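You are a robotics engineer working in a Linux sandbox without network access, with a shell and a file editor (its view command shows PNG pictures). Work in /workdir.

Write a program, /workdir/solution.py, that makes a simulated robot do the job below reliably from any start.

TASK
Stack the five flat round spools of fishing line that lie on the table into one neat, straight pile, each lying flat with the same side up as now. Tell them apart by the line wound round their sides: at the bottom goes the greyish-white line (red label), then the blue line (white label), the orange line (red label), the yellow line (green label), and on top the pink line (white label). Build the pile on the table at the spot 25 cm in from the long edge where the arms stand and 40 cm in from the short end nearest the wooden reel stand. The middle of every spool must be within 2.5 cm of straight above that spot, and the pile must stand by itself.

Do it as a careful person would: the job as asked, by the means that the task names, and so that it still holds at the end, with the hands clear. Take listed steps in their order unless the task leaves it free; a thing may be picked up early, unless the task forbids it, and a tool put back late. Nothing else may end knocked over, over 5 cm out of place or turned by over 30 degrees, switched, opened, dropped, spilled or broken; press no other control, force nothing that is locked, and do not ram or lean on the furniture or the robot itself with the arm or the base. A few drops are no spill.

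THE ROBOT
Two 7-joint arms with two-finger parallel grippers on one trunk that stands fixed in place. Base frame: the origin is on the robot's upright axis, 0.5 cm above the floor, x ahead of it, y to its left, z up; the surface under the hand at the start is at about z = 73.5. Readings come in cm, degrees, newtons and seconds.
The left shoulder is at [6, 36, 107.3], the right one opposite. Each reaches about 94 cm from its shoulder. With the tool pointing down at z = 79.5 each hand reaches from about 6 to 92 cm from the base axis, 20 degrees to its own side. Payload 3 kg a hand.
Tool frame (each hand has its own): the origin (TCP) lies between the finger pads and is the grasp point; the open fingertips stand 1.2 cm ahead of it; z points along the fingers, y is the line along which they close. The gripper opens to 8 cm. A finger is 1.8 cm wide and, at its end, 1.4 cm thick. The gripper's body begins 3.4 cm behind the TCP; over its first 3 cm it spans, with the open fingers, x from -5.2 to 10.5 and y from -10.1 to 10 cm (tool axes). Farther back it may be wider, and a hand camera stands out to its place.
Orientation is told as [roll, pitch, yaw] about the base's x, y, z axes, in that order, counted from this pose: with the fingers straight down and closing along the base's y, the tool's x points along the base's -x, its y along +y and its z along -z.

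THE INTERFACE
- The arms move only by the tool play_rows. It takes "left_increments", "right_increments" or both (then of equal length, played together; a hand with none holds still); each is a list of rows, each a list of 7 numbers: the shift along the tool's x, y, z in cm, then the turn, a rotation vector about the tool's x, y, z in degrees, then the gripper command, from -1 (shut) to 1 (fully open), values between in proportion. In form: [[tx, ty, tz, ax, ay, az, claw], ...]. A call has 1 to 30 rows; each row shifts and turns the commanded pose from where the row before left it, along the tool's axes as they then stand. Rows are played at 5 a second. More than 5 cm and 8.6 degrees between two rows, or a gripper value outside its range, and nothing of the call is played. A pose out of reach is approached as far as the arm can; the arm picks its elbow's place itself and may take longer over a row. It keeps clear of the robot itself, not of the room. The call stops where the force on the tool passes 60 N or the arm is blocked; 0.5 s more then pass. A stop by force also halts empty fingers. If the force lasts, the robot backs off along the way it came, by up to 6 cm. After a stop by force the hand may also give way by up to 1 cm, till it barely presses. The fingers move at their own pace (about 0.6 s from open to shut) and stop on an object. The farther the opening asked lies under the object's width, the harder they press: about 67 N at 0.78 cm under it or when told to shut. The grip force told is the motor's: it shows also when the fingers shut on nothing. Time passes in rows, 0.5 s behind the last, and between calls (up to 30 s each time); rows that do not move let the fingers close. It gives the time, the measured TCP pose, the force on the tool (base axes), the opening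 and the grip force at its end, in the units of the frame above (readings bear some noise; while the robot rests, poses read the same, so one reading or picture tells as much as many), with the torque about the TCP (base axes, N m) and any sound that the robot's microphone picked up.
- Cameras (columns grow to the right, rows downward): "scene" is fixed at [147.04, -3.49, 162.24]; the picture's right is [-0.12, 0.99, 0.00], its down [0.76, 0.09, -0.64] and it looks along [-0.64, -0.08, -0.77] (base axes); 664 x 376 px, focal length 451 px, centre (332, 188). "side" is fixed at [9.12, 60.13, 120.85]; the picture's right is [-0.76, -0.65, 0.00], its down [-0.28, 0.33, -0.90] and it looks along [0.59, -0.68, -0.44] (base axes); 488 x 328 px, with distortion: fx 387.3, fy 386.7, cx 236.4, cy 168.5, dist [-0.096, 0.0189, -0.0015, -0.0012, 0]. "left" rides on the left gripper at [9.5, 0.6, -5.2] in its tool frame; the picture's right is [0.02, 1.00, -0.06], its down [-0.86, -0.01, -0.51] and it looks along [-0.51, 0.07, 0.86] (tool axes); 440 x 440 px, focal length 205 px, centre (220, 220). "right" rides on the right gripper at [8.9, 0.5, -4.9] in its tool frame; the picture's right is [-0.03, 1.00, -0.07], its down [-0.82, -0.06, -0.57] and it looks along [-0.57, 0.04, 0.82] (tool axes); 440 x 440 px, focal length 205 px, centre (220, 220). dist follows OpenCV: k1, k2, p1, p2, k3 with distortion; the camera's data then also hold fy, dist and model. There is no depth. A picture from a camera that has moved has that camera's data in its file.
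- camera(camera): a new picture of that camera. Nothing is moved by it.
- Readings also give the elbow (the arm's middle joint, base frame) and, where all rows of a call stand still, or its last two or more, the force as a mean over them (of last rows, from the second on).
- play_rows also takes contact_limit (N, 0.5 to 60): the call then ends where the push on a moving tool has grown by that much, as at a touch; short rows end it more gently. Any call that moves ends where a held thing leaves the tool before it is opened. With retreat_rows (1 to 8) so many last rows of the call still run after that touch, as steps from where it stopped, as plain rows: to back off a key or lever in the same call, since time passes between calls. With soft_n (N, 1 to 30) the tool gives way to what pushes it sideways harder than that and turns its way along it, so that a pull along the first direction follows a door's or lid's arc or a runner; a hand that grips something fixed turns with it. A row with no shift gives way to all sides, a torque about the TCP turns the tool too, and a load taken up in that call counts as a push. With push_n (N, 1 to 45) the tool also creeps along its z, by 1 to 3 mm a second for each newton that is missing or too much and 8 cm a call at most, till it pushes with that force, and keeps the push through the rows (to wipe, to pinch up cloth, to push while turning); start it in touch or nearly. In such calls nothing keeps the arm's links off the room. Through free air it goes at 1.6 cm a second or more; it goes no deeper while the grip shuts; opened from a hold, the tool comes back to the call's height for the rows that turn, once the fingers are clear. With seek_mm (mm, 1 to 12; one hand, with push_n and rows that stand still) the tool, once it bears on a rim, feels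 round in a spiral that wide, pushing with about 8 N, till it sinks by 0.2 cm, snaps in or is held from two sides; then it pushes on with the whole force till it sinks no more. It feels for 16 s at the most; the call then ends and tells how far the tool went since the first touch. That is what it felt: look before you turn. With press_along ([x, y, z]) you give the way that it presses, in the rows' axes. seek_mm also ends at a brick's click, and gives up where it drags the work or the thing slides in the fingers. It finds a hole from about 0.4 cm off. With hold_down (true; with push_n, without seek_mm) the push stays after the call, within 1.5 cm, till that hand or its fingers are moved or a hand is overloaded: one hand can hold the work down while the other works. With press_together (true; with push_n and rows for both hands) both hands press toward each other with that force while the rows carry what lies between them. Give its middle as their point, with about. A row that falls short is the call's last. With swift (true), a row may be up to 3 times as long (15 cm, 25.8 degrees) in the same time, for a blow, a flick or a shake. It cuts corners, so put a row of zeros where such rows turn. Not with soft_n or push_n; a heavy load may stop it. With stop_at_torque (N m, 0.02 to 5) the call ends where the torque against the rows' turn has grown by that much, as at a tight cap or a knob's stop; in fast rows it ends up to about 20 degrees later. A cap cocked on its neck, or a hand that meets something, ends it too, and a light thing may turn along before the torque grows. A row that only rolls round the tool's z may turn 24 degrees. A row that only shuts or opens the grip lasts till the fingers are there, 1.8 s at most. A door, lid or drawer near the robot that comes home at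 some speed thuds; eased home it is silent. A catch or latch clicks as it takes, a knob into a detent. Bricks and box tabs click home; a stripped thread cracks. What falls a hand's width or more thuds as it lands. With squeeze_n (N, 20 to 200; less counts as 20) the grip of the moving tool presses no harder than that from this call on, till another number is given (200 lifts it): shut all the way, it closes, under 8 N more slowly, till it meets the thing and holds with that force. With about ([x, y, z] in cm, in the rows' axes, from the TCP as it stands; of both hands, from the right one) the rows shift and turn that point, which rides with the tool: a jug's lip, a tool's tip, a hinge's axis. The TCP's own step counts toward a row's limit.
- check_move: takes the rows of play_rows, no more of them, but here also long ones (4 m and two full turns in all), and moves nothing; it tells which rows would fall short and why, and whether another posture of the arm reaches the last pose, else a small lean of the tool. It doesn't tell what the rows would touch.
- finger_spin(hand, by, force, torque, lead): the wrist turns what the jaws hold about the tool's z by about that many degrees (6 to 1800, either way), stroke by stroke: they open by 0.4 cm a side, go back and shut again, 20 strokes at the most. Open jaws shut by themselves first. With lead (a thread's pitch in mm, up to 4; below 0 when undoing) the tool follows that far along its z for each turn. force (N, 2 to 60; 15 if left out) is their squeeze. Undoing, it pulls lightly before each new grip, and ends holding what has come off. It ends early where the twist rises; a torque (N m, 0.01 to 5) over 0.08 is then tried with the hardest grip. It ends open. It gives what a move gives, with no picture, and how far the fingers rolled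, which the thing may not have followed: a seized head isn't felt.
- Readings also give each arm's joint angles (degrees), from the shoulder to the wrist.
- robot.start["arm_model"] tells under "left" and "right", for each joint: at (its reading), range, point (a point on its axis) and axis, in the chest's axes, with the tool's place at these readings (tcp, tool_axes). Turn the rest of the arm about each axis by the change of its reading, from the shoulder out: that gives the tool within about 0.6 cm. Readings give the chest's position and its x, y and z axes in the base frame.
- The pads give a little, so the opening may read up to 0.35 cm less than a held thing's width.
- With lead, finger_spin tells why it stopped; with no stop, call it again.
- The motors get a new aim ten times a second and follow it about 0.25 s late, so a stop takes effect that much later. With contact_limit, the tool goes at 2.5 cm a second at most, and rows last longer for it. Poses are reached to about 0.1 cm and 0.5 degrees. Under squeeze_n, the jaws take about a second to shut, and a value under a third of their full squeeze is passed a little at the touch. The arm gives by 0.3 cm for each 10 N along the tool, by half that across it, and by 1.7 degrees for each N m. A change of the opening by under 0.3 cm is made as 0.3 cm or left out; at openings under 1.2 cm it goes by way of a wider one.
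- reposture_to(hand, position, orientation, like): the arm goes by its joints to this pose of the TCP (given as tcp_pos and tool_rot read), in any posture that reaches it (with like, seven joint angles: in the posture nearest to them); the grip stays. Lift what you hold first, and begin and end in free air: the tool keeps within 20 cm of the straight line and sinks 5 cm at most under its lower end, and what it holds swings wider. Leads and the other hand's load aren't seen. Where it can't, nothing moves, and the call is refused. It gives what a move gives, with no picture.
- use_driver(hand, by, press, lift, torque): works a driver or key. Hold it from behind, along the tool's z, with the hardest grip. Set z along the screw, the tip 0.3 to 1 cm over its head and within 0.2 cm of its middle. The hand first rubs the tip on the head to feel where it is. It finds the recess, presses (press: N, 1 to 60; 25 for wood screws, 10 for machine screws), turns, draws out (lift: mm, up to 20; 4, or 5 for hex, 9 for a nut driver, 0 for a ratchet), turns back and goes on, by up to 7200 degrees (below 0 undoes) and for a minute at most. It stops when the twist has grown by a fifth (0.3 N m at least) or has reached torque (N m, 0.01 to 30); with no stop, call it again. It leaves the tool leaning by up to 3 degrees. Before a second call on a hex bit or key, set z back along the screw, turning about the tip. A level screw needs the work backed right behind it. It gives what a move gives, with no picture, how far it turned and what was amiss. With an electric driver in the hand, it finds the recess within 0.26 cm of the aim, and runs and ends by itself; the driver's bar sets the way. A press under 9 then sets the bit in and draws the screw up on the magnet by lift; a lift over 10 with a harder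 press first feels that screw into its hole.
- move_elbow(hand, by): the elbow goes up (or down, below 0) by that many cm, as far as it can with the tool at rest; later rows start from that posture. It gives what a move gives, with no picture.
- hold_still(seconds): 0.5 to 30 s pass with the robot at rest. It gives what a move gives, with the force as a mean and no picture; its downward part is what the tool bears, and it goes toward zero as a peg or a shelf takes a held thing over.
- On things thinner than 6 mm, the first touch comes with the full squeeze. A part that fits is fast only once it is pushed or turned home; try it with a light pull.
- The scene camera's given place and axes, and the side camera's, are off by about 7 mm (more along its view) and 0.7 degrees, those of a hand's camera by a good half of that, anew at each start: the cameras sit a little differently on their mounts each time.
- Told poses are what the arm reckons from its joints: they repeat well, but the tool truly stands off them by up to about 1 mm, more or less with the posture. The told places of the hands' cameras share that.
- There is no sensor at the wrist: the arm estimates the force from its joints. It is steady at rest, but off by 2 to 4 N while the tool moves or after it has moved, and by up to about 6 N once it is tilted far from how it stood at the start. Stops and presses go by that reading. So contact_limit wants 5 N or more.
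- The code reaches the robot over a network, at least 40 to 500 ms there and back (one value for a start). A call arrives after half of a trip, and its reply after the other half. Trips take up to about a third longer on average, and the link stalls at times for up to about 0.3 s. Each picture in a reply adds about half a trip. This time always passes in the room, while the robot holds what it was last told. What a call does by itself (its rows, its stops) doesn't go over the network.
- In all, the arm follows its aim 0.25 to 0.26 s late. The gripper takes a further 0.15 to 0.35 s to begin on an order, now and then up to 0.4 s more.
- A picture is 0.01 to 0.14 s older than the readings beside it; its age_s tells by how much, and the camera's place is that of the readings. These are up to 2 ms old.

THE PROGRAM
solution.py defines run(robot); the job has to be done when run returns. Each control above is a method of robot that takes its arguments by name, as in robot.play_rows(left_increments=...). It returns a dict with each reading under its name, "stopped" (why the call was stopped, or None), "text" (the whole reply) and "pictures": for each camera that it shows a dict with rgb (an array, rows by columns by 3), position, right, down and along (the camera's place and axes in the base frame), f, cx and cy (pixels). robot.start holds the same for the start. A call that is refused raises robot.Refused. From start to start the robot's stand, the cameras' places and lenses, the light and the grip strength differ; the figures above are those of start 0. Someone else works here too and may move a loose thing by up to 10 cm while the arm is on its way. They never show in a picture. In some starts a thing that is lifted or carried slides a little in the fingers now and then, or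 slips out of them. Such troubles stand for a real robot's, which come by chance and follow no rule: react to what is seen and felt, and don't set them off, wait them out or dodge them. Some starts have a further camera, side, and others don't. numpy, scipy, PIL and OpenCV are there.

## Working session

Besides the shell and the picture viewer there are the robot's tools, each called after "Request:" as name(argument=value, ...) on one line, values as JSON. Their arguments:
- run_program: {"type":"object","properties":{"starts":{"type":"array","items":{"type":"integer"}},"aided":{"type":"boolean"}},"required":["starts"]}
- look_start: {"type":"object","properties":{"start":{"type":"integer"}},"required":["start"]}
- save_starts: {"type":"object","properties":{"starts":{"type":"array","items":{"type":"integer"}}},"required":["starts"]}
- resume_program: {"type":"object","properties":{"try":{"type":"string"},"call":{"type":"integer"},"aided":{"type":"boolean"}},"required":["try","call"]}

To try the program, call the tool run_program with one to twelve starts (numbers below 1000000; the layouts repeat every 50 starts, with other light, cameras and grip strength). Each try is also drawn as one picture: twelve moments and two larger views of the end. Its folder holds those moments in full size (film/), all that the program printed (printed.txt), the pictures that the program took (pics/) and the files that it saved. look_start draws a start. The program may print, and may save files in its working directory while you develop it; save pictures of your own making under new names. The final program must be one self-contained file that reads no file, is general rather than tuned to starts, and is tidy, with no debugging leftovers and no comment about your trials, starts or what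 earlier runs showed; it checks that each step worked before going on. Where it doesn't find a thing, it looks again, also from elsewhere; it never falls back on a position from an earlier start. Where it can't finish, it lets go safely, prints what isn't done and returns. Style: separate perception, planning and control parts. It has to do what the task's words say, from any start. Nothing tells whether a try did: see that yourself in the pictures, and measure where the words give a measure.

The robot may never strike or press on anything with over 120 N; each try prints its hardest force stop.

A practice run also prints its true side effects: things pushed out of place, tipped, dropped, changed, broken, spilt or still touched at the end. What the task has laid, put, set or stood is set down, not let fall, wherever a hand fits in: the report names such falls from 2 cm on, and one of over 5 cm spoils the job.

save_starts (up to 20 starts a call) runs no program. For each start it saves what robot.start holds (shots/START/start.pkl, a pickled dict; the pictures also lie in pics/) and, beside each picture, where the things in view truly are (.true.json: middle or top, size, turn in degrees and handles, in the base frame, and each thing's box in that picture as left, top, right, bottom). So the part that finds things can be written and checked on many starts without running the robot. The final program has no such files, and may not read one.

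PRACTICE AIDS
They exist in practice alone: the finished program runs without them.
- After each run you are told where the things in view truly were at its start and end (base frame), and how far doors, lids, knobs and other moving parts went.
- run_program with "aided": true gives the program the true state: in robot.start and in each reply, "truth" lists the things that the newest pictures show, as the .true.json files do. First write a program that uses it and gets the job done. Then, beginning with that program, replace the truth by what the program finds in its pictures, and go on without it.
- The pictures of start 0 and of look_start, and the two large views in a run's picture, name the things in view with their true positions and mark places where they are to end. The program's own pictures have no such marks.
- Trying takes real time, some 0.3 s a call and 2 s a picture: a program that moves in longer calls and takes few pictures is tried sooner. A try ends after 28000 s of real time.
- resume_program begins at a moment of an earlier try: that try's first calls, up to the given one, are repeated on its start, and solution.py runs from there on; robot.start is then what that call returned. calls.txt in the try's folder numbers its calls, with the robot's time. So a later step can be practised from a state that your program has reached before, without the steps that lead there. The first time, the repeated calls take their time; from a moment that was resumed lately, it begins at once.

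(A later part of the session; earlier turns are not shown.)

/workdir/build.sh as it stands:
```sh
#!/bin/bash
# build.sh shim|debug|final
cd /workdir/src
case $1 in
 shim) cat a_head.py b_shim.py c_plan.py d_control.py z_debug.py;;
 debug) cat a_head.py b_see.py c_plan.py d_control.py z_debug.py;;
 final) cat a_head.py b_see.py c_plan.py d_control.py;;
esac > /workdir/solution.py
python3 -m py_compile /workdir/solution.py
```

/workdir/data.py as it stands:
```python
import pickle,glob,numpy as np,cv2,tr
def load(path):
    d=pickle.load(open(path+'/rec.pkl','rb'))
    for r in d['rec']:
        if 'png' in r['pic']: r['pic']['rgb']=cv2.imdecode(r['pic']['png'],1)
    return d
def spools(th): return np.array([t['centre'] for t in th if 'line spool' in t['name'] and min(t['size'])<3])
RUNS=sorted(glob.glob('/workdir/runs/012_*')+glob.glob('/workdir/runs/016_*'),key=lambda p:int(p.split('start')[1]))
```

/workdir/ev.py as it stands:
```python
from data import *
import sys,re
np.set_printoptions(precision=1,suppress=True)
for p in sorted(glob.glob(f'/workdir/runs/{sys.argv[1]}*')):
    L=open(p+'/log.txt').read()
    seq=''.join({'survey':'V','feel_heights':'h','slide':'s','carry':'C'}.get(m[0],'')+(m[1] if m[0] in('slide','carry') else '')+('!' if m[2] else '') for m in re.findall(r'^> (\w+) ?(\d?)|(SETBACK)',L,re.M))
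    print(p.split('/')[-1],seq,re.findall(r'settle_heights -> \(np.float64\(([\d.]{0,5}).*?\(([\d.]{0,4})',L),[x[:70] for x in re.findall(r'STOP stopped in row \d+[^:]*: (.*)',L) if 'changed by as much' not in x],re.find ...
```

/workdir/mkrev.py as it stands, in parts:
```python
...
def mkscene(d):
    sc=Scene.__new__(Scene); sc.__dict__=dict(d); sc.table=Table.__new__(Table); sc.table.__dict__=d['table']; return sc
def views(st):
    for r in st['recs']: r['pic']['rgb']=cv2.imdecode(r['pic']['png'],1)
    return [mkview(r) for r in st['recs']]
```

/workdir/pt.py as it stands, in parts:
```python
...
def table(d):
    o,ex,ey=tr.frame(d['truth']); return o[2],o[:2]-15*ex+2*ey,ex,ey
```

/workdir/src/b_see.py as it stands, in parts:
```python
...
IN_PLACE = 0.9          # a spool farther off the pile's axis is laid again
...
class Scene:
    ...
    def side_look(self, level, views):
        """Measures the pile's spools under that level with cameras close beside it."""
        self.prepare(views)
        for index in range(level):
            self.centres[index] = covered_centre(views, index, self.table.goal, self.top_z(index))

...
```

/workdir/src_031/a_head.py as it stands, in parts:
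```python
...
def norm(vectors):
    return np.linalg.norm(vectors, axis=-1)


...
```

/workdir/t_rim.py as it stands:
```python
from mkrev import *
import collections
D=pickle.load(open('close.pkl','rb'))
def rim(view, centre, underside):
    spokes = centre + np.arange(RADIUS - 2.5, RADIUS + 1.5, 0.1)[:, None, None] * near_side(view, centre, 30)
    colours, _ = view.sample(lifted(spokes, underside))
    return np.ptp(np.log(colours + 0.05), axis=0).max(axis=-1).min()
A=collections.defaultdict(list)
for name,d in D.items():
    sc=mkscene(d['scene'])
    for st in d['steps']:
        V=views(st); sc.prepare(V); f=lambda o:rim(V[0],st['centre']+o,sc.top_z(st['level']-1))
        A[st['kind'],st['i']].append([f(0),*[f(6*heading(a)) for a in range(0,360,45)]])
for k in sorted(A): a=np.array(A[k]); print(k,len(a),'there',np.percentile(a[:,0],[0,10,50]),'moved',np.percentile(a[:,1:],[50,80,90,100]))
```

```bash
cd /workdir && sed -i 's/covered_centre(views, index, self.table.goal, self.top_z(index))/covered_centre(views, index, self.table.goal, self.top_z(index - 1))/' src/b_see.py && cat > t_side2.py <<'E'
from mkrev import *
D=pickle.load(open('side.pkl','rb')); E=[]; np.set_printoptions(precision=1)
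for name,d in D.items():
    sc=mkscene(d['scene'])
    for st in d['steps']:
        sc.side_look(st['level'],views(st))
        for i in range(st['level']):
            o=sc.centres[i]-sc.table.goal; t=st['true'][i]; E.append(norm(o-t))
            if norm(o-t)>.5 or (norm(o)<IN_PLACE)!=(norm(t)<IN_PLACE): print(name[4:],st['n'],f"{i}/{st['level']}",t,o)
print(len(E),np.percentile(E,[50,90,99]).round(2).tolist())
E
python3 t_side2.py; python3 t_rim.py; python3 t_upd.py
```

```text
start131 39 1/2 [-1.2 -1. ] [-0.8 -0.4]
start131 47 1/3 [-1.2 -1. ] [-0.8 -0.2]
86 [0.18, 0.32, 0.75]
('pile', 0) 14 there [1.11 1.26 1.37] moved [0.11 0.8  1.27 2.13]
('pile', 1) 16 there [1.1  1.14 1.26] moved [0.18 0.78 1.19 1.71]
('pile', 2) 18 there [1.57 1.68 1.92] moved [0.12 1.35 1.63 2.23]
('pile', 3) 18 there [1.66 1.69 1.81] moved [0.12 1.38 1.9  2.75]
('steep', 0) 27 there [1.15 1.21 1.44] moved [0.19 0.43 0.97 1.46]
('steep', 1) 26 there [0.63 0.67 0.72] moved [0.07 0.17 0.26 0.9 ]
('steep', 2) 38 there [1.14 1.19 1.36] moved [0.12 0.3  0.86 1.5 ]
('steep', 3) 18 there [0.98 1.06 1.21] moved [0.14 0.51 0.8  1.35]
('steep', 4) 43 there [0.62 0.67 0.78] moved [0.08 0.19 0.31 1.19]
026_start129 carry3 True 2/3 [0 1 0 2 0] [ 0.14  0.14  8.88  0.2  19.05] m0.24
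026_start129 slide3 True 2/3 [0 1 0 2 0] [ 0.14  0.14 22.05  0.2  19.05] m0.33
026_start129 carry3 True 2/4 [0 1 3 2 0] [ 0.14  0.14  0.28  0.28 19.05] m0.33
026_start129 slide4 True 2/4 [0 1 3 2 0] [ 0.14  0.14  0.22  0.28 27.58] m0.36
026_start129 carry4 True 2/5 [0 1 3 2 4] [0.14 0.14 0.22 0.28 0.28] m0.31
53 m0.69 f0.4 | 59 m0.50 f0.4 | 60 m0.64 f0.2 | 62 m0.55 f0.3 | 76 m0.58 f0.3 | 77 m0.44 f0.4 | 126 m0.59 f0.3 | 127 m0.47 f0.2 | 58 m0.17 f0.2 | 63 m0.57 f0.3 | 66 m0.59 f0.4 | 71 m0.48 f0.4 | 74 m0.66 f0.4 | 96 m0.45 f0.2 | 115 m0.55 f0.4 | 117 m0.59 f0.3 | 118 m0.71 f0.2 | 119 m0.49 f0.4 | 120 m0.63 f0.4 | 122 m0.51 f0.2 | 123 m0.66 f0.3 | 124 m0.43 f0.3 | 125 m0.61 f0.3 | 128 m0.55 f0.4 | 122 m0.51 f0.3 | 129 m0.24 f0.3 | 130 m0.62 f0.3 | 131 m0.54 f0.3 | 132 m0.60 f0.4 | 133 m0.37 f0.4 | 134 m0.48 f0.4 | 135 m0.43 f0.2 | 136 m0.52 f0.4 | 137 m0.43 f0.2
```

```bash
cd /workdir && ./build.sh debug
```

```text
(no output)
```

Request:
run_program(starts=[149,150,151,152,154,155], aided=true)

```text
start 149: the program ran to its end; ended at 420 s after 199 calls; force stops 0; side effects: none; picture: runs/035_start149/film.png
truly, at the start (base frame, cm): mono line spool middle [59.8, 15.1, 75.6], turned -90.0 degrees; right table end top [80.6, -0.7, 74.4], turned -87.0 degrees; mono line spool middle [59.4, 28.3, 75.6], turned -107.0 degrees; mono line spool middle [71.4, 20.2, 75.6], turned -77.0 degrees; braid line spool middle [57.4, -16.4, 75.6], turned -101.0 degrees; mono line spool middle [70.2, -17.8, 75.6], turned -83.0 degrees; tackle box latch middle [80.3, -21.8, 77.3], turned to -0.0 degrees (shut 0.0, open 80.0); big sinker middle [79.7, 3.8, 75.2], turned -84.0 degrees; lid middle [89.2, 6.0, 89.9], turned 162.0 degrees; fishing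 float middle [83.4, -31.3, 76.3], turned -95.0 degrees; lid middle [91.7, 31.5, 95.4], turned -69.0 degrees; small sinker middle [84.0, -14.5, 75.4], turned 1.0 degrees; take-up spool middle [70.9, 56.2, 82.8], turned -18.0 degrees; big sinker middle [80.9, -0.1, 75.2], turned -90.0 degrees; lead line middle [74.3, 55.1, 83.8]; tackle box lid middle [88.8, -22.4, 78.5], turned to -0.0 degrees (shut 0.0, open 115.0)
truly, at the end (base frame, cm): mono line spool middle [65.3, 0.8, 75.6], turned -120.0 degrees; right table end top [80.6, -0.7, 74.4], turned -87.0 degrees; mono line spool middle [65.3, 0.9, 78.0], turned -106.0 degrees; mono line spool middle [65.1, 0.9, 80.4], turned -64.0 degrees; braid line spool middle [65.2, 0.9, 82.8], turned -100.0 degrees; mono line spool middle [65.1, 0.8, 85.2], turned -104.0 degrees; lid middle [91.7, 31.5, 95.4], turned -69.0 degrees; lid middle [89.2, 6.0, 89.9], turned 162.0 degrees; tackle box latch middle [80.3, -21.8, 77.3], turned to -0.0 degrees (shut 0.0, open 80.0)
truly, parts that move: tackle box latch turns from 0 (shut) to 80 (open) degrees: -0 at the start, -0 to -0 on the way, -0 at the end; tackle box lid turns from 0 (shut) to 115 (open) degrees: -0 at the start, -0 to -0 on the way, -0 at the end; line guide slides from -50 (shut) to 36 (open) mm: 0 at the start, 0 to 0 on the way, 0 at the end; spool axle turns from 0 (shut) to 360 (open) degrees: 0 at the start, 0 to 0 on the way, 0 at the end; motor shaft turns from 0 (shut) to 360 (open) degrees: -0 at the start, -0 to -0 on the way, -0 at the end; reset button slides from 0 (shut) to 3 (open) mm: -0 at the start, -0 to -0 on the way, -0 at the end; counter wheel turns from 0 (shut) to 360 (open) degrees: -0 at the start, -0 to -0 on the way, -0 at the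 end; shoe lock screw turns from 0 (shut) to 180 (open) degrees: 0 at the start, 0 to 0 on the way, 0 at the end
All five spools are stacked on the spot.

start 150: the program ran to its end; ended at 558 s after 249 calls; force stops 0; side effects: none; picture: runs/035_start150/film.png
truly, at the start (base frame, cm): mono line spool middle [62.6, 11.9, 74.7], turned -97.0 degrees; right table end top [82.6, -7.9, 73.5], turned -93.0 degrees; mono line spool middle [64.8, 24.5, 74.7], turned -87.0 degrees; mono line spool middle [76.8, 14.9, 74.7], turned -99.0 degrees; braid line spool middle [57.2, -22.8, 74.7], turned -105.0 degrees; mono line spool middle [71.3, -22.5, 74.7], turned -109.0 degrees; tackle box latch middle [79.1, -27.5, 76.6], turned to -0.0 degrees (shut 0.0, open 80.0); small sinker middle [83.1, -20.0, 74.6], turned 0.0 degrees; big sinker middle [83.0, -7.3, 74.4], turned -95.0 degrees; fishing float middle [82.1, -37.7, 75.4], turned -96.0 degrees; small sinker middle [86.7, -20.3, 74.6], turned -7.0 degrees; big sinker middle [82.2, -3.3, 74.4], turned -89.0 degrees; tackle box lid middle [88.0, -28.4, 77.8], turned to -0.0 degrees (shut 0.0, open 115.0); take-up spool middle [78.4, 49.6, 81.9], turned -23.0 degrees; tackle box middle [88.0, -28.5, 75.5], turned -96.0 degrees
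truly, at the end (base frame, cm): mono line spool middle [67.7, -4.9, 74.7], turned -118.0 degrees; right table end top [82.6, -7.9, 73.5], turned -93.0 degrees; mono line spool middle [67.6, -4.9, 77.1], turned -117.0 degrees; mono line spool middle [67.7, -4.9, 79.5], turned -119.0 degrees; braid line spool middle [67.6, -4.9, 81.9], turned -115.0 degrees; mono line spool middle [67.7, -5.1, 84.3], turned -138.0 degrees; tackle box latch middle [79.1, -27.5, 76.6], turned to -0.0 degrees (shut 0.0, open 80.0); lid middle [94.0, 19.4, 88.1], turned -51.0 degrees; small sinker middle [83.1, -20.0, 74.6], turned 0.0 degrees
truly, parts that move: tackle box latch turns from 0 (shut) to 80 (open) degrees: -0 at the start, -0 to -0 on the way, -0 at the end; tackle box lid turns from 0 (shut) to 115 (open) degrees: -0 at the start, -0 to -0 on the way, -0 at the end; motor shaft turns from 0 (shut) to 360 (open) degrees: -0 at the start, -0 to -0 on the way, -0 at the end; line guide slides from -50 (shut) to 36 (open) mm: 0 at the start, 0 to 0 on the way, 0 at the end; spool axle turns from 0 (shut) to 360 (open) degrees: 0 at the start, 0 to 0 on the way, 0 at the end; shoe lock screw turns from 0 (shut) to 180 (open) degrees: 0 at the start, 0 to 0 on the way, 0 at the end; counter wheel turns from 0 (shut) to 360 (open) degrees: -0 at the start, -0 to -0 on the way, -0 at the end; counter shoe slides from 0 (shut) to 40 (open) mm: 0 at the start, 0 to 0 on the way, 0 at the end
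Looking again: the fingers did not meet the surface
Looking again: the fingers did not meet the surface
Looking again: the fingers did not meet the surface
All five spools are stacked on the spot.

start 151: the program ran to its end; ended at 497 s after 201 calls; force stops 0; side effects: none; picture: runs/035_start151/film.png
truly, at the start (base frame, cm): mono line spool middle [55.4, 17.7, 74.7], turned -76.0 degrees; right table end top [76.4, -0.4, 73.5], turned -91.0 degrees; mono line spool middle [55.7, 30.3, 74.7], turned -109.0 degrees; mono line spool middle [69.9, 21.3, 74.7], turned -98.0 degrees; braid line spool middle [51.3, -15.7, 74.7], turned -83.0 degrees; mono line spool middle [67.1, -15.3, 74.7], turned -72.0 degrees; tackle box latch middle [75.6, -19.9, 76.5], turned to -0.0 degrees (shut 0.0, open 80.0); tackle box lid middle [84.5, -19.8, 77.7], turned to -0.0 degrees (shut 0.0, open 115.0); small sinker middle [82.5, -12.0, 74.5], turned 0.0 degrees; lid middle [80.1, 36.4, 88.1], turned -178.0 degrees; big sinker middle [76.7, 0.2, 74.3], turned -94.0 degrees; tackle box middle [84.6, -20.0, 75.4], turned -91.0 degrees; small sinker middle [86.2, -12.1, 74.5], turned 7.0 degrees; big sinker middle [75.7, 4.1, 74.3], turned -88.0 degrees; fishing float middle [79.6, -29.6, 75.4], turned -91.0 degrees; fishing float middle [84.3, -27.4, 75.4], turned -91.0 degrees
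truly, at the end (base frame, cm): mono line spool middle [61.1, 1.7, 74.7], turned -94.0 degrees; right table end top [76.4, -0.4, 73.5], turned -91.0 degrees; mono line spool middle [61.0, 1.6, 77.1], turned -118.0 degrees; mono line spool middle [61.1, 1.7, 79.5], turned -77.0 degrees; braid line spool middle [60.7, 1.7, 81.9], turned -86.0 degrees; mono line spool middle [60.8, 1.6, 84.3], turned -76.0 degrees; lid middle [80.1, 36.4, 88.1], turned -178.0 degrees; tackle box latch middle [75.6, -19.9, 76.5], turned to -0.0 degrees (shut 0.0, open 80.0)
truly, parts that move: tackle box latch turns from 0 (shut) to 80 (open) degrees: -0 at the start, -0 to -0 on the way, -0 at the end; tackle box lid turns from 0 (shut) to 115 (open) degrees: -0 at the start, -0 to -0 on the way, -0 at the end; line guide slides from -50 (shut) to 36 (open) mm: 0 at the start, 0 to 0 on the way, 0 at the end; spool axle turns from 0 (shut) to 360 (open) degrees: 0 at the start, 0 to 0 on the way, 0 at the end; counter wheel turns from 0 (shut) to 360 (open) degrees: -0 at the start, -0 to -0 on the way, -0 at the end; motor shaft turns from 0 (shut) to 360 (open) degrees: -0 at the start, -0 to -0 on the way, -0 at the end; power switch turns from -12 (shut) to 12 (open) degrees: 12 at the start, 12 to 12 on the way, 12 at the end; reset button slides from 0 (shut) to 3 (open) mm: -0 at the start, -0 to -0 on the way, -0 at the end
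All five spools are stacked on the spot.

start 152: the program ran to its end; ended at 504 s after 211 calls; force stops 0; side effects: none; picture: runs/035_start152/film.png
truly, at the start (base frame, cm): mono line spool middle [65.0, 19.3, 75.6], turned -80.0 degrees; right table end top [84.7, 2.8, 74.4], turned -87.0 degrees; mono line spool middle [63.3, 31.6, 75.6], turned -104.0 degrees; mono line spool middle [74.4, 24.5, 75.6], turned -93.0 degrees; braid line spool middle [60.8, -15.0, 75.6], turned -103.0 degrees; mono line spool middle [75.7, -12.9, 75.6], turned -107.0 degrees; lid middle [57.6, 52.6, 95.4], turned -173.0 degrees; water bottle middle [57.6, 52.6, 85.0], turned -173.0 degrees; tackle box latch middle [86.3, -14.7, 77.4], turned to -0.0 degrees (shut 0.0, open 80.0); lid middle [81.1, 39.3, 90.1], turned -39.0 degrees; penetrating oil can middle [81.1, 39.3, 82.7], turned -39.0 degrees; big sinker middle [85.0, 3.3, 75.2], turned -92.0 degrees; small sinker middle [90.7, -7.5, 75.4], turned -4.0 degrees; fishing float middle [88.7, -24.9, 76.3], turned -100.0 degrees; big sinker middle [83.8, 7.2, 75.2], turned -86.0 degrees; tackle box lid middle [95.0, -16.1, 78.6], turned to -0.0 degrees (shut 0.0, open 115.0)
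truly, at the end (base frame, cm): mono line spool middle [69.5, 4.4, 75.6], turned -90.0 degrees; right table end top [84.7, 2.8, 74.4], turned -87.0 degrees; mono line spool middle [69.4, 4.3, 78.0], turned -104.0 degrees; mono line spool middle [69.4, 4.5, 80.4], turned -96.0 degrees; braid line spool middle [69.4, 4.4, 82.8], turned -101.0 degrees; mono line spool middle [69.2, 4.4, 85.2], turned -106.0 degrees; lid middle [81.1, 39.3, 90.1], turned -39.0 degrees; lid middle [57.6, 52.6, 95.4], turned -173.0 degrees; penetrating oil can middle [81.1, 39.3, 82.7], turned -39.0 degrees; water bottle middle [57.6, 52.6, 85.0], turned -173.0 degrees; tackle box latch middle [86.3, -14.7, 77.4], turned to -0.0 degrees (shut 0.0, open 80.0)
truly, parts that move: tackle box latch turns from 0 (shut) to 80 (open) degrees: -0 at the start, -0 to -0 on the way, -0 at the end; tackle box lid turns from 0 (shut) to 115 (open) degrees: -0 at the start, -0 to -0 on the way, -0 at the end; line guide slides from -50 (shut) to 36 (open) mm: 0 at the start, 0 to 0 on the way, 0 at the end; counter wheel turns from 0 (shut) to 360 (open) degrees: -0 at the start, -0 to -0 on the way, -0 at the end; spool axle turns from 0 (shut) to 360 (open) degrees: 0 at the start, 0 to 0 on the way, 0 at the end; motor shaft turns from 0 (shut) to 360 (open) degrees: -0 at the start, -0 to -0 on the way, -0 at the end; shoe lock screw turns from 0 (shut) to 180 (open) degrees: 0 at the start, 0 to 0 on the way, 0 at the end; counter shoe slides from 0 (shut) to 40 (open) mm: 0 at the start, 0 to 0 on the way, 0 at the end
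Looking again: the fingers did not meet the surface
All five spools are stacked on the spot.

start 154: the program ran to its end; ended at 401 s after 200 calls; force stops 0; side effects: none; picture: runs/035_start154/film.png
truly, at the start (base frame, cm): mono line spool middle [58.7, 21.2, 74.3], turned -78.0 degrees; right table end top [78.9, 4.9, 73.1], turned -86.0 degrees; mono line spool middle [55.7, 35.0, 74.3], turned -87.0 degrees; mono line spool middle [70.3, 26.6, 74.3], turned -75.0 degrees; braid line spool middle [55.7, -13.2, 74.3], turned -76.0 degrees; mono line spool middle [69.1, -11.2, 74.3], turned -77.0 degrees; tackle box latch middle [75.7, -14.9, 76.2], turned to -0.0 degrees (shut 0.0, open 80.0); fishing float middle [79.2, -24.9, 75.0], turned -94.0 degrees; tackle box lid middle [84.6, -15.3, 77.4], turned to -0.0 degrees (shut 0.0, open 115.0); fishing float middle [84.0, -22.9, 75.0], turned -94.0 degrees; tackle box middle [84.7, -15.5, 75.1], turned -94.0 degrees; small sinker middle [79.4, -7.2, 74.2], turned 3.0 degrees; small sinker middle [83.0, -7.4, 74.2], turned -3.0 degrees; fishing float middle [88.5, -25.5, 75.0], turned -94.0 degrees; small sinker middle [86.7, -7.7, 74.2], turned 4.0 degrees; take-up spool middle [67.8, 61.5, 81.5], turned -16.0 degrees
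truly, at the end (base frame, cm): mono line spool middle [63.7, 5.8, 74.3], turned -103.0 degrees; right table end top [78.9, 4.9, 73.1], turned -86.0 degrees; mono line spool middle [63.6, 6.0, 76.7], turned -95.0 degrees; mono line spool middle [63.6, 5.9, 79.1], turned -72.0 degrees; braid line spool middle [63.5, 5.7, 81.5], turned -94.0 degrees; mono line spool middle [63.6, 5.8, 83.9], turned -101.0 degrees; tackle box latch middle [75.7, -14.9, 76.2], turned to -0.0 degrees (shut 0.0, open 80.0)
truly, parts that move: tackle box latch turns from 0 (shut) to 80 (open) degrees: -0 at the start, -0 to -0 on the way, -0 at the end; tackle box lid turns from 0 (shut) to 115 (open) degrees: -0 at the start, -0 to -0 on the way, -0 at the end; motor shaft turns from 0 (shut) to 360 (open) degrees: -0 at the start, -0 to -0 on the way, -0 at the end; line guide slides from -50 (shut) to 36 (open) mm: 0 at the start, 0 to 0 on the way, 0 at the end; counter wheel turns from 0 (shut) to 360 (open) degrees: -0 at the start, -0 to -0 on the way, -0 at the end; spool axle turns from 0 (shut) to 360 (open) degrees: 0 at the start, 0 to 0 on the way, 0 at the end; counter shoe slides from 0 (shut) to 40 (open) mm: 0 at the start, 0 to 0 on the way, 0 at the end; shoe lock screw turns from 0 (shut) to 180 (open) degrees: 0 at the start, 0 to 0 on the way, 0 at the end
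All five spools are stacked on the spot.

start 155: the program ran to its end; ended at 508 s after 215 calls; force stops 0; side effects: none; picture: runs/035_start155/film.png
truly, at the start (base frame, cm): mono line spool middle [65.9, 9.6, 75.5], turned -80.0 degrees; right table end top [84.3, -10.0, 74.3], turned -92.0 degrees; mono line spool middle [64.6, 21.2, 75.5], turned -92.0 degrees; mono line spool middle [76.3, 11.6, 75.5], turned -91.0 degrees; braid line spool middle [58.9, -24.7, 75.5], turned -105.0 degrees; mono line spool middle [72.9, -26.6, 75.5], turned -99.0 degrees; tackle box latch middle [81.2, -31.9, 77.3], turned to -0.0 degrees (shut 0.0, open 80.0); take-up spool middle [79.4, 47.5, 82.7], turned -22.0 degrees; small sinker middle [83.5, -24.1, 75.4], turned 12.0 degrees; small sinker middle [87.0, -23.7, 75.4], turned 6.0 degrees; tackle box lid middle [89.7, -31.0, 78.4], turned to -0.0 degrees (shut 0.0, open 115.0); fishing float middle [86.0, -40.8, 76.2], turned -85.0 degrees; small sinker middle [90.6, -23.5, 75.4], turned 12.0 degrees; tackle box middle [89.8, -31.1, 76.2], turned -85.0 degrees; big sinker middle [84.7, -9.4, 75.1], turned -94.0 degrees; line guide middle [88.4, 50.4, 84.5], slid to 0.0 (shut -5.0, open 3.6)
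truly, at the end (base frame, cm): mono line spool middle [69.2, -7.0, 75.5], turned -111.0 degrees; right table end top [84.3, -10.0, 74.3], turned -92.0 degrees; mono line spool middle [69.2, -7.0, 77.9], turned -115.0 degrees; mono line spool middle [69.3, -6.8, 80.3], turned -82.0 degrees; braid line spool middle [69.2, -6.9, 82.7], turned -103.0 degrees; mono line spool middle [69.2, -6.9, 85.1], turned -101.0 degrees; lid middle [91.0, 4.0, 90.1], turned 145.0 degrees; tackle box latch middle [81.2, -31.9, 77.3], turned to -0.0 degrees (shut 0.0, open 80.0); lid middle [99.8, 14.2, 95.3], turned 172.0 degrees; small sinker middle [83.5, -24.1, 75.4], turned 12.0 degrees; penetrating oil can middle [91.0, 4.0, 82.6], turned 145.0 degrees
truly, parts that move: tackle box latch turns from 0 (shut) to 80 (open) degrees: -0 at the start, -0 to -0 on the way, -0 at the end; tackle box lid turns from 0 (shut) to 115 (open) degrees: -0 at the start, -0 to -0 on the way, -0 at the end; line guide slides from -50 (shut) to 36 (open) mm: 0 at the start, 0 to 0 on the way, 0 at the end; spool axle turns from 0 (shut) to 360 (open) degrees: 0 at the start, 0 to 0 on the way, 0 at the end; counter wheel turns from 0 (shut) to 360 (open) degrees: -0 at the start, -0 to -0 on the way, -0 at the end; motor shaft turns from 0 (shut) to 360 (open) degrees: -0 at the start, -0 to -0 on the way, -0 at the end; shoe lock screw turns from 0 (shut) to 180 (open) degrees: 0 at the start, 0 to 0 on the way, 0 at the end; counter shoe slides from 0 (shut) to 40 (open) mm: 0 at the start, 0 to 0 on the way, 0 at the end
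Looking again: the arms cannot carry the pink spool that way
All five spools are stacked on the spot.
```

```bash
cd /workdir; python3 ev.py 035; for p in runs/035_*; do echo $p $(grep -o "lies_at -> \[[^]]*\]" $p/log.txt | sed 's/lies_at -> //' | tr '\n' ' '); done; grep -h "side_look" runs/035_*/log.txt | grep "(4," | cut -c1-120; grep -n -B6 "SETBACK" runs/035_start150/log.txt | cut -c1-220
```

```text
035_start149 Vhs0C0C1s2C2s3C3s4C4 [('74.36', '2.35')] [] []
035_start150 Vhs0C0s1C1s2C2C3s4!!s4!!Vs4!!s4C4 [('73.6', '2.40')] [] []
035_start151 Vhs0C0C1s2C2s3C3s4C4 [('73.52', '2.40')] [] []
035_start152 Vhs0C0s1C1s2C2C3s4!!s4C4 [('74.33', '2.40')] [] []
035_start154 Vhs0C0s1C1s2C2C3s4C4 [('73.11', '2.40')] [] []
035_start155 Vhs0C0C1s2C2C3s4C4!s4C4 [('74.38', '2.39')] [] []
runs/035_start149 [1.47] [1.4] [1.53, 1.52] [1.58] [1.4, 1.28] [1.94] [2.53, 2.27] [0.93] [1.96, 1.92]
runs/035_start150 [1.3] [1.29] [1.5] [1.38, 1.38] [1.35] [1.26, 1.28] [2.03, 2.29] [0.75] [1.84, 1.86]
runs/035_start151 [1.44] [1.44] [1.42, 1.28] [1.6] [1.34, 1.16] [1.73] [2.03, 2.16] [0.84] [1.66, 1.8]
runs/035_start152 [1.44] [1.38] [1.45] [1.41, 1.49] [1.58] [1.35, 1.29] [2.17, 2.23] [0.44] [1.83, 1.85]
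runs/035_start154 [1.32] [1.43] [1.54] [1.33, 1.42] [1.42] [1.27, 1.23] [1.88, 2.06] [0.92] [1.67, 1.69]
runs/035_start155 [1.4] [1.41] [1.45, 1.22] [1.42] [1.42, 1.29] [2.21, 1.83] [0.6] [0.89] [1.79, 1.71]
   side_look -> (4, [[0.0, 0.2], [0.0, 0.4], [-0.2, 0.2], [0.0, 0.2]], 'pic', 66) cpu 0.1
   side_look -> (4, [[0.0, -0.2], [0.0, 0.2], [0.0, 0.0], [-0.2, -0.2]], 'pic', 85) cpu 0.1
   side_look -> (4, [[0.0, 0.0], [0.0, 0.0], [0.0, 0.0], [-0.4, 0.2]], 'pic', 66) cpu 0.1
   side_look -> (4, [[0.0, 0.2], [0.0, 0.2], [0.2, 0.2], [0.0, 0.2]], 'pic', 69) cpu 0.1
   side_look -> (4, [[0.2, -0.2], [0.0, 0.0], [0.0, 0.0], [0.0, 0.0]], 'pic', 66) cpu 0.1
   side_look -> (4, [[0.0, -0.2], [-0.2, 0.0], [0.0, 0.0], [0.0, 0.0]], 'pic', 70) cpu 0.1
208-      #167 t370 l [42.11, 52.0, 112.84] [0.1, 0.2, -0.2] F[0.9, 0.1, -1.7] r [69.75, -22.57, 103.87] [-0.4, -14.8, 0.1] F[-0.2, 1.2, -1.5]  
209-      #168 t375 r [69.76, -22.63, 92.62] [-0.4, -14.8, 0.2] F[-0.2, 0.4, -0.1] 12.0 
210-   close_look -> (np.float64(0.28284271247462306), array([ 71.2, -22.4]), 'pic', 57) cpu 0.0
211-      #170 t381 r [69.52, -22.5, 81.66] [-0.4, -14.8, 0.1] F[0.0, 0.8, 0.0] 12.0 
212-      #171 t383 r [69.48, -22.51, 78.35] [-0.4, -14.8, 0.2] F[-1.1, 0.0, -0.1] 12.0 
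213-      #172 t386 r [69.63, -22.45, 77.23] [-0.6, -14.9, 0.2] F[-2.2, 1.1, 4.6] 6.0 
214:  SETBACK in touch the fingers did not meet the surface
215:  SETBACK in slide the fingers did not meet the surface
--
222-      #177 t400 l [42.22, 51.85, 112.81] [0.2, 0.2, 0.1] F[0.9, -0.1, -2.6] r [63.81, -24.35, 103.87] [-0.3, -0.1, -0.3] F[0.0, 0.4, -1.1]  
223-      #178 t406 r [63.85, -24.35, 92.48] [-0.3, -0.1, -0.2] F[-0.7, 0.2, -1.3] 12.0 
224-   close_look -> (np.float64(2.2106901818267552e-13), array([ 65.4, -24.8]), 'pic', 60) cpu 0.0
225-      #180 t411 r [63.82, -24.44, 81.48] [-0.3, -0.1, -0.3] F[-1.1, 1.7, 0.8] 12.0 
226-      #181 t413 r [63.86, -24.4, 78.18] [-0.3, -0.1, -0.2] F[-1.3, 0.8, -1.2] 12.0 
227-      #182 t417 r [63.84, -24.41, 77.07] [-0.1, -0.1, -0.2] F[-0.7, 1.3, 4.1] 6.0 
228:  SETBACK in touch the fingers did not meet the surface
229:  SETBACK in slide the fingers did not meet the surface
--
241-      #202 t449 l [42.1, 51.9, 112.79] [0.1, 0.2, 0.0] F[1.2, 0.2, 0.5] r [63.87, -24.31, 104.07] [-0.2, 0.0, -0.3] F[-1.1, 0.2, -1.3]  
242-      #203 t455 r [64.0, -24.39, 92.56] [-0.2, 0.0, -0.3] F[0.2, -0.5, -2.0] 12.0 
243-   close_look -> (np.float64(0.20000000000015916), array([ 65.5, -24.6]), 'pic', 73) cpu 0.0
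244-      #205 t460 r [63.95, -24.21, 81.59] [-0.2, 0.0, -0.3] F[-0.7, 0.8, 1.1] 12.0 
245-      #206 t462 r [63.94, -24.19, 78.28] [-0.2, 0.1, -0.3] F[-1.4, 1.1, 0.7] 12.0 
246-      #207 t466 r [64.0, -24.16, 77.08] [-0.1, 0.0, -0.3] F[-0.2, -0.2, 2.9] 6.0 
247:  SETBACK in touch the fingers did not meet the surface
248:  SETBACK in slide the fingers did not meet the surface
```

View /workdir/runs/035_start150/film.png

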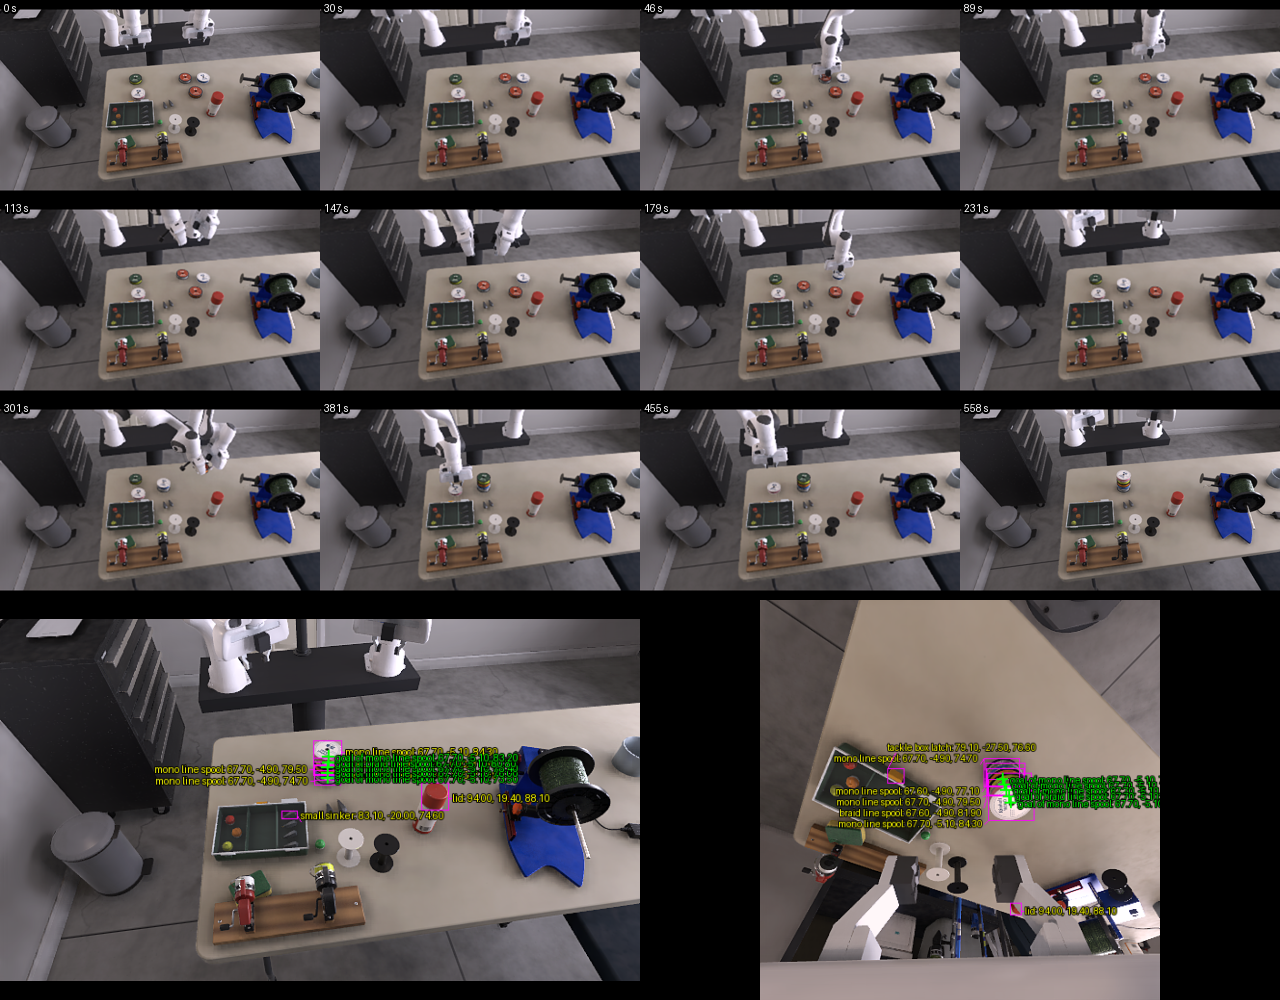

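```bash
cd /workdir && for p in runs/035_*; do echo $p; grep -B2 -A3 -E "touch ->|SETBACK in touch" $p/log.txt | grep -v "^--" | sed -E 's/STOP stopped in row ([0-9]+) of ([0-9]+).*/STOP \1\/\2/' | cut -c1-130 | tail -14; done; sed -n 200,275p runs/035_start150/log.txt | grep -E "^>|update|transfer" | cut -c1-200
```

```text
runs/035_start149
      #98 t207 l [69.89, 20.7, 77.98] [-0.3, -0.1, -0.1] F[-2.5, -0.3, 4.7]  
      #99 t213 l [58.67, 24.89, 77.96] [0.1, -0.2, 0.0] F[1.1, -0.1, 4.4] 20 
      #133 t287 r [56.16, -16.26, 78.59] [-0.1, -0.3, 0.1] F[0.9, -1.3, 0.5] 12.0 
      #134 t289 r [56.19, -16.23, 78.07] [-0.1, -0.3, 0.1] F[1.2, -0.2, 1.9] 6.0 STOP stopped in row 9 (right hand): the force on 
   touch -> 76.87 cpu 0.0
   lies_at -> [1.94] cpu 0.0
      #136 t290 r [56.22, -16.21, 78.06] [0.0, -0.3, 0.1] F[0.7, -0.7, 6.3]  
      #137 t292 r [52.95, -16.36, 78.05] [0.2, -0.2, 0.0] F[3.0, -1.1, 6.6] 20 
      #169 t361 r [68.7, -18.05, 78.54] [0.4, 0.1, 0.0] F[-0.1, 0.7, 3.4] 12.0 
      #170 t364 r [68.74, -18.04, 78.05] [0.1, 0.0, -0.1] F[-1.1, -0.1, 1.7] 6.0 STOP stopped in row 11 (right hand): the force on
   touch -> 76.85 cpu 0.0
   lies_at -> [0.93] cpu 0.0
      #172 t365 r [68.77, -18.04, 78.04] [0.0, 0.0, -0.1] F[-2.2, -0.3, 4.9]  
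      #173 t372 r [53.95, -20.46, 78.04] [0.0, -0.2, -0.1] F[2.3, 0.5, 4.8] 20 
runs/035_start150
> survey 4.0
      #183 t419 r [63.84, -24.33, 103.94] [-0.2, -0.1, -0.3] F[-0.6, -0.2, -1.2]  
      #206 t462 r [63.94, -24.19, 78.28] [-0.2, 0.1, -0.3] F[-1.4, 1.1, 0.7] 12.0 
      #207 t466 r [64.0, -24.16, 77.08] [-0.1, 0.0, -0.3] F[-0.2, -0.2, 2.9] 6.0 
  SETBACK in touch the fingers did not meet the surface
  SETBACK in slide the fingers did not meet the surface
> review
      #208 t469 r [63.96, -24.13, 104.03] [-0.2, 0.0, -0.3] F[-0.8, 0.4, -2.1]  
      #217 t496 r [64.0, -24.25, 77.95] [0.0, 0.1, 0.3] F[0.4, 0.2, -0.3] 12.0 
      #218 t499 r [64.04, -24.19, 77.09] [0.0, 0.1, 0.3] F[1.3, -1.8, 1.5] 6.0 STOP stopped in row 13 (right hand): the force on t
   touch -> 75.89 cpu 0.0
   lies_at -> [0.75] cpu 0.0
      #220 t500 r [64.08, -24.19, 77.07] [0.0, 0.0, 0.3] F[1.0, -1.7, 5.9]  
      #221 t506 r [52.75, -20.18, 77.09] [0.0, -0.1, -0.3] F[1.2, -0.5, 3.2] 20 
runs/035_start151
      #97 t245 l [68.33, 21.7, 77.11] [0.0, 0.0, 20.3] F[-0.5, -0.3, 3.7]  
      #98 t251 l [55.79, 26.29, 77.1] [0.0, -0.3, 20.1] F[0.2, -0.4, 5.8] 20 
      #133 t339 r [52.44, -16.56, 77.82] [0.0, -0.1, -0.2] F[1.9, -0.7, 0.1] 12.0 
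      #134 t342 r [52.43, -16.64, 77.11] [0.0, 0.0, -0.2] F[0.7, -0.2, 1.1] 6.0 STOP stopped in row 12 (right hand): the force on 
   touch -> 75.91 cpu 0.0
   lies_at -> [1.73] cpu 0.0
      #136 t344 r [52.44, -16.64, 77.1] [0.0, -0.1, -0.2] F[-0.3, -0.9, 5.6]  
      #137 t346 r [54.77, -18.61, 77.09] [0.0, -0.1, 0.0] F[0.3, 2.6, 1.5] 20 
      #169 t424 r [65.64, -15.96, 78.28] [0.1, -15.3, 0.1] F[0.4, 0.8, 0.0] 12.0 
      #170 t428 r [65.64, -15.97, 77.31] [0.0, -15.3, 0.1] F[0.7, 0.3, -0.2] 6.0 STOP stopped in row 14 (right hand): the force on
   touch -> 75.92 cpu 0.0
   lies_at -> [0.84] cpu 0.0
      #172 t430 r [65.66, -15.96, 77.31] [0.0, -15.3, 0.1] F[-0.1, -0.1, 4.0]  
      #173 t436 r [54.01, -22.86, 77.26] [-0.1, -14.9, 0.2] F[0.7, 1.3, 1.9] 20 
runs/035_start152
      #112 t271 l [72.76, 24.02, 77.93] [0.1, 0.0, 50.0] F[2.0, -1.4, 3.0]  
      #113 t278 l [58.13, 21.66, 77.93] [0.1, -0.1, 50.0] F[2.7, 0.1, 5.4] 20 
      #169 t401 r [74.58, -13.47, 78.68] [0.1, -0.2, -9.9] F[0.4, -0.5, 0.8] 12.0 
      #170 t405 r [74.58, -13.49, 77.24] [0.1, -0.2, -9.9] F[-0.5, 0.9, 0.1] 6.0 
  SETBACK in touch the fingers did not meet the surface
  SETBACK in slide the fingers did not meet the surface
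> review
      #171 t408 r [74.51, -13.55, 104.36] [0.1, -0.2, -9.9] F[-0.5, 0.3, 0.5]  
      #179 t434 r [69.91, -6.43, 78.89] [-0.2, -15.2, 79.9] F[-1.1, -0.1, 1.3] 12.0 
      #180 t438 r [70.02, -6.39, 78.21] [-0.1, -15.2, 79.9] F[-1.6, 0.0, 0.1] 6.0 STOP stopped in row 13 (right hand): the force o
   touch -> 76.82 cpu 0.0
   lies_at -> [0.44] cpu 0.0
      #182 t439 r [69.97, -6.38, 78.2] [-0.1, -15.2, 79.8] F[-1.0, 0.4, 2.6]  
      #183 t448 r [51.66, -6.53, 78.19] [-0.1, -15.3, 79.9] F[0.6, 0.0, 2.2] 20 
runs/035_start154
      #75 t157 l [55.39, 33.42, 76.73] [0.3, -0.3, 0.0] F[0.9, -1.1, 4.8]  
      #76 t159 l [55.1, 30.62, 76.71] [0.3, -0.3, 0.0] F[1.0, 1.3, 5.4] 20 
      #108 t223 l [69.15, 27.0, 77.55] [0.3, 0.0, 0.2] F[1.4, -1.2, -0.4] 12.0 
      #109 t227 l [69.19, 27.01, 76.71] [0.2, 0.0, 0.2] F[2.6, 0.0, 1.5] 6.0 STOP stopped in row 14 (left hand): the force on the 
   touch -> 75.51 cpu 0.0
   lies_at -> [1.42] cpu 0.0
      #111 t227 l [69.22, 27.01, 76.7] [0.1, 0.0, 0.2] F[1.5, 0.0, 4.8]  
      #112 t232 l [58.73, 28.68, 76.71] [0.0, -0.2, 0.1] F[2.2, -2.6, 4.4] 20 
      #168 t341 r [67.82, -12.09, 77.68] [0.1, -14.8, 0.1] F[-0.7, 0.1, 0.4] 12.0 
      #169 t344 r [67.93, -12.11, 76.93] [0.0, -14.8, 0.2] F[-0.8, -0.2, 0.7] 6.0 STOP stopped in row 13 (right hand): the force o
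   touch -> 75.54 cpu 0.0
   lies_at -> [0.92] cpu 0.0
      #171 t345 r [67.83, -12.09, 76.92] [0.0, -14.9, 0.2] F[-0.6, -0.6, 3.8]  
      #172 t352 r [54.93, -19.41, 76.94] [0.0, -15.1, -0.3] F[1.7, 1.4, 8.0] 20 
runs/035_start155
      #99 t241 l [74.8, 12.03, 77.96] [0.0, 0.4, 0.1] F[-2.4, 1.2, 3.6]  
      #100 t247 l [62.26, 16.72, 77.96] [0.0, -0.1, -0.1] F[0.1, -0.5, 2.4] 20 
      #158 t373 r [71.77, -25.79, 78.9] [0.3, -25.1, 19.9] F[-3.5, -2.0, -0.2] 12.0 
      #159 t377 r [71.76, -25.83, 78.2] [0.0, -25.2, 19.9] F[-2.9, -0.4, -0.1] 6.0 STOP stopped in row 12 (right hand): the force 
   touch -> 76.73 cpu 0.0
   lies_at -> [0.6] cpu 0.0
      #161 t378 r [71.77, -25.81, 78.2] [0.0, -25.3, 20.0] F[-3.9, -0.6, 3.1]  
      #162 t388 r [52.26, -14.58, 78.2] [0.0, -25.3, 20.0] F[0.2, -0.9, 2.1] 20 
      #182 t442 r [53.97, -14.29, 78.77] [0.0, 0.0, -0.2] F[-0.3, -0.6, 1.6] 12.0 
      #183 t445 r [54.01, -14.29, 77.94] [0.0, 0.0, -0.2] F[-0.2, -1.1, 1.7] 6.0 STOP stopped in row 11 (right hand): the force on
   touch -> 76.74 cpu 0.0
   lies_at -> [0.89] cpu 0.0
      #185 t447 r [54.02, -14.28, 77.94] [0.0, 0.0, -0.2] F[-1.0, -1.7, 5.3]  
      #186 t450 r [52.66, -6.98, 77.93] [0.0, 0.0, -0.3] F[-0.1, -2.1, 4.1] 20 
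> review
   update -> (True, [[67.7, -5.1], [67.7, -4.9], [67.7, -4.9], [67.6, -5.0], [71.4, -22.6]], array([0, 1, 2, 3, 0]), 'pic', 56) cpu 0.3
   transfer -> Slide(hand='right', yaw=np.int64(0), lean=15, offset=array([-1.5,  0. ]), to=array([ 54.9, -22.6])) cpu 3.2
> slide 4 Slide(hand='right', yaw=np.int64(0), lean=15, offset=array([-1.5,  0. ]), to=array([ 54.9, -22.6]))
> review
   update -> (True, [[67.7, -5.1], [67.7, -4.9], [67.7, -4.9], [67.6, -5.0], [65.4, -24.8]], array([0, 1, 2, 3, 0]), 'pic', 59) cpu 0.3
   transfer -> Slide(hand='right', yaw=np.int64(0), lean=0, offset=array([-1.41,  0.51]), to=array([ 54.12, -20.7 ])) cpu 3.1
> slide 4 Slide(hand='right', yaw=np.int64(0), lean=0, offset=array([-1.41,  0.51]), to=array([ 54.12, -20.7 ]))
> survey 4.0
   update -> (True, [[67.7, -5.1], [67.7, -4.9], [67.7, -4.9], [67.5, -4.9], [65.5, -24.8]], array([0, 1, 2, 3, 0]), 'pic', 72) cpu 1.8
   transfer -> Slide(hand='right', yaw=np.int64(0), lean=0, offset=array([-1.41,  0.51]), to=array([ 54.22, -20.7 ])) cpu 3.2
> slide 4 Slide(hand='right', yaw=np.int64(0), lean=0, offset=array([-1.41,  0.51]), to=array([ 54.22, -20.7 ]))
> review
   update -> (True, [[67.7, -5.1], [67.7, -4.9], [67.7, -4.9], [67.7, -5.0], [65.4, -24.8]], array([0, 1, 2, 3, 0]), 'pic', 75) cpu 0.3
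   transfer -> Slide(hand='right', yaw=np.int64(0), lean=0, offset=array([-1.41,  0.51]), to=array([ 54.12, -20.7 ])) cpu 3.2
> slide 4 Slide(hand='right', yaw=np.int64(0), lean=0, offset=array([-1.41,  0.51]), to=array([ 54.12, -20.7 ]))
> review
   update -> (True, [[67.7, -5.1], [67.7, -4.9], [67.7, -4.9], [67.6, -5.0], [54.2, -20.8]], array([0, 1, 2, 3, 0]), 'pic', 79) cpu 0.3
   transfer -> Carry(pick_axis=np.int64(20), place_axis=np.int64(-10), height=np.float64(11.400000000000023), to=array([67.68, -4.92]), level=4) cpu 0.3
> carry 4 Carry(pick_axis=np.int64(20), place_axis=np.int64(-10), height=np.float64(11.400000000000023), to=array([67.68, -4.92]), level=4)
```

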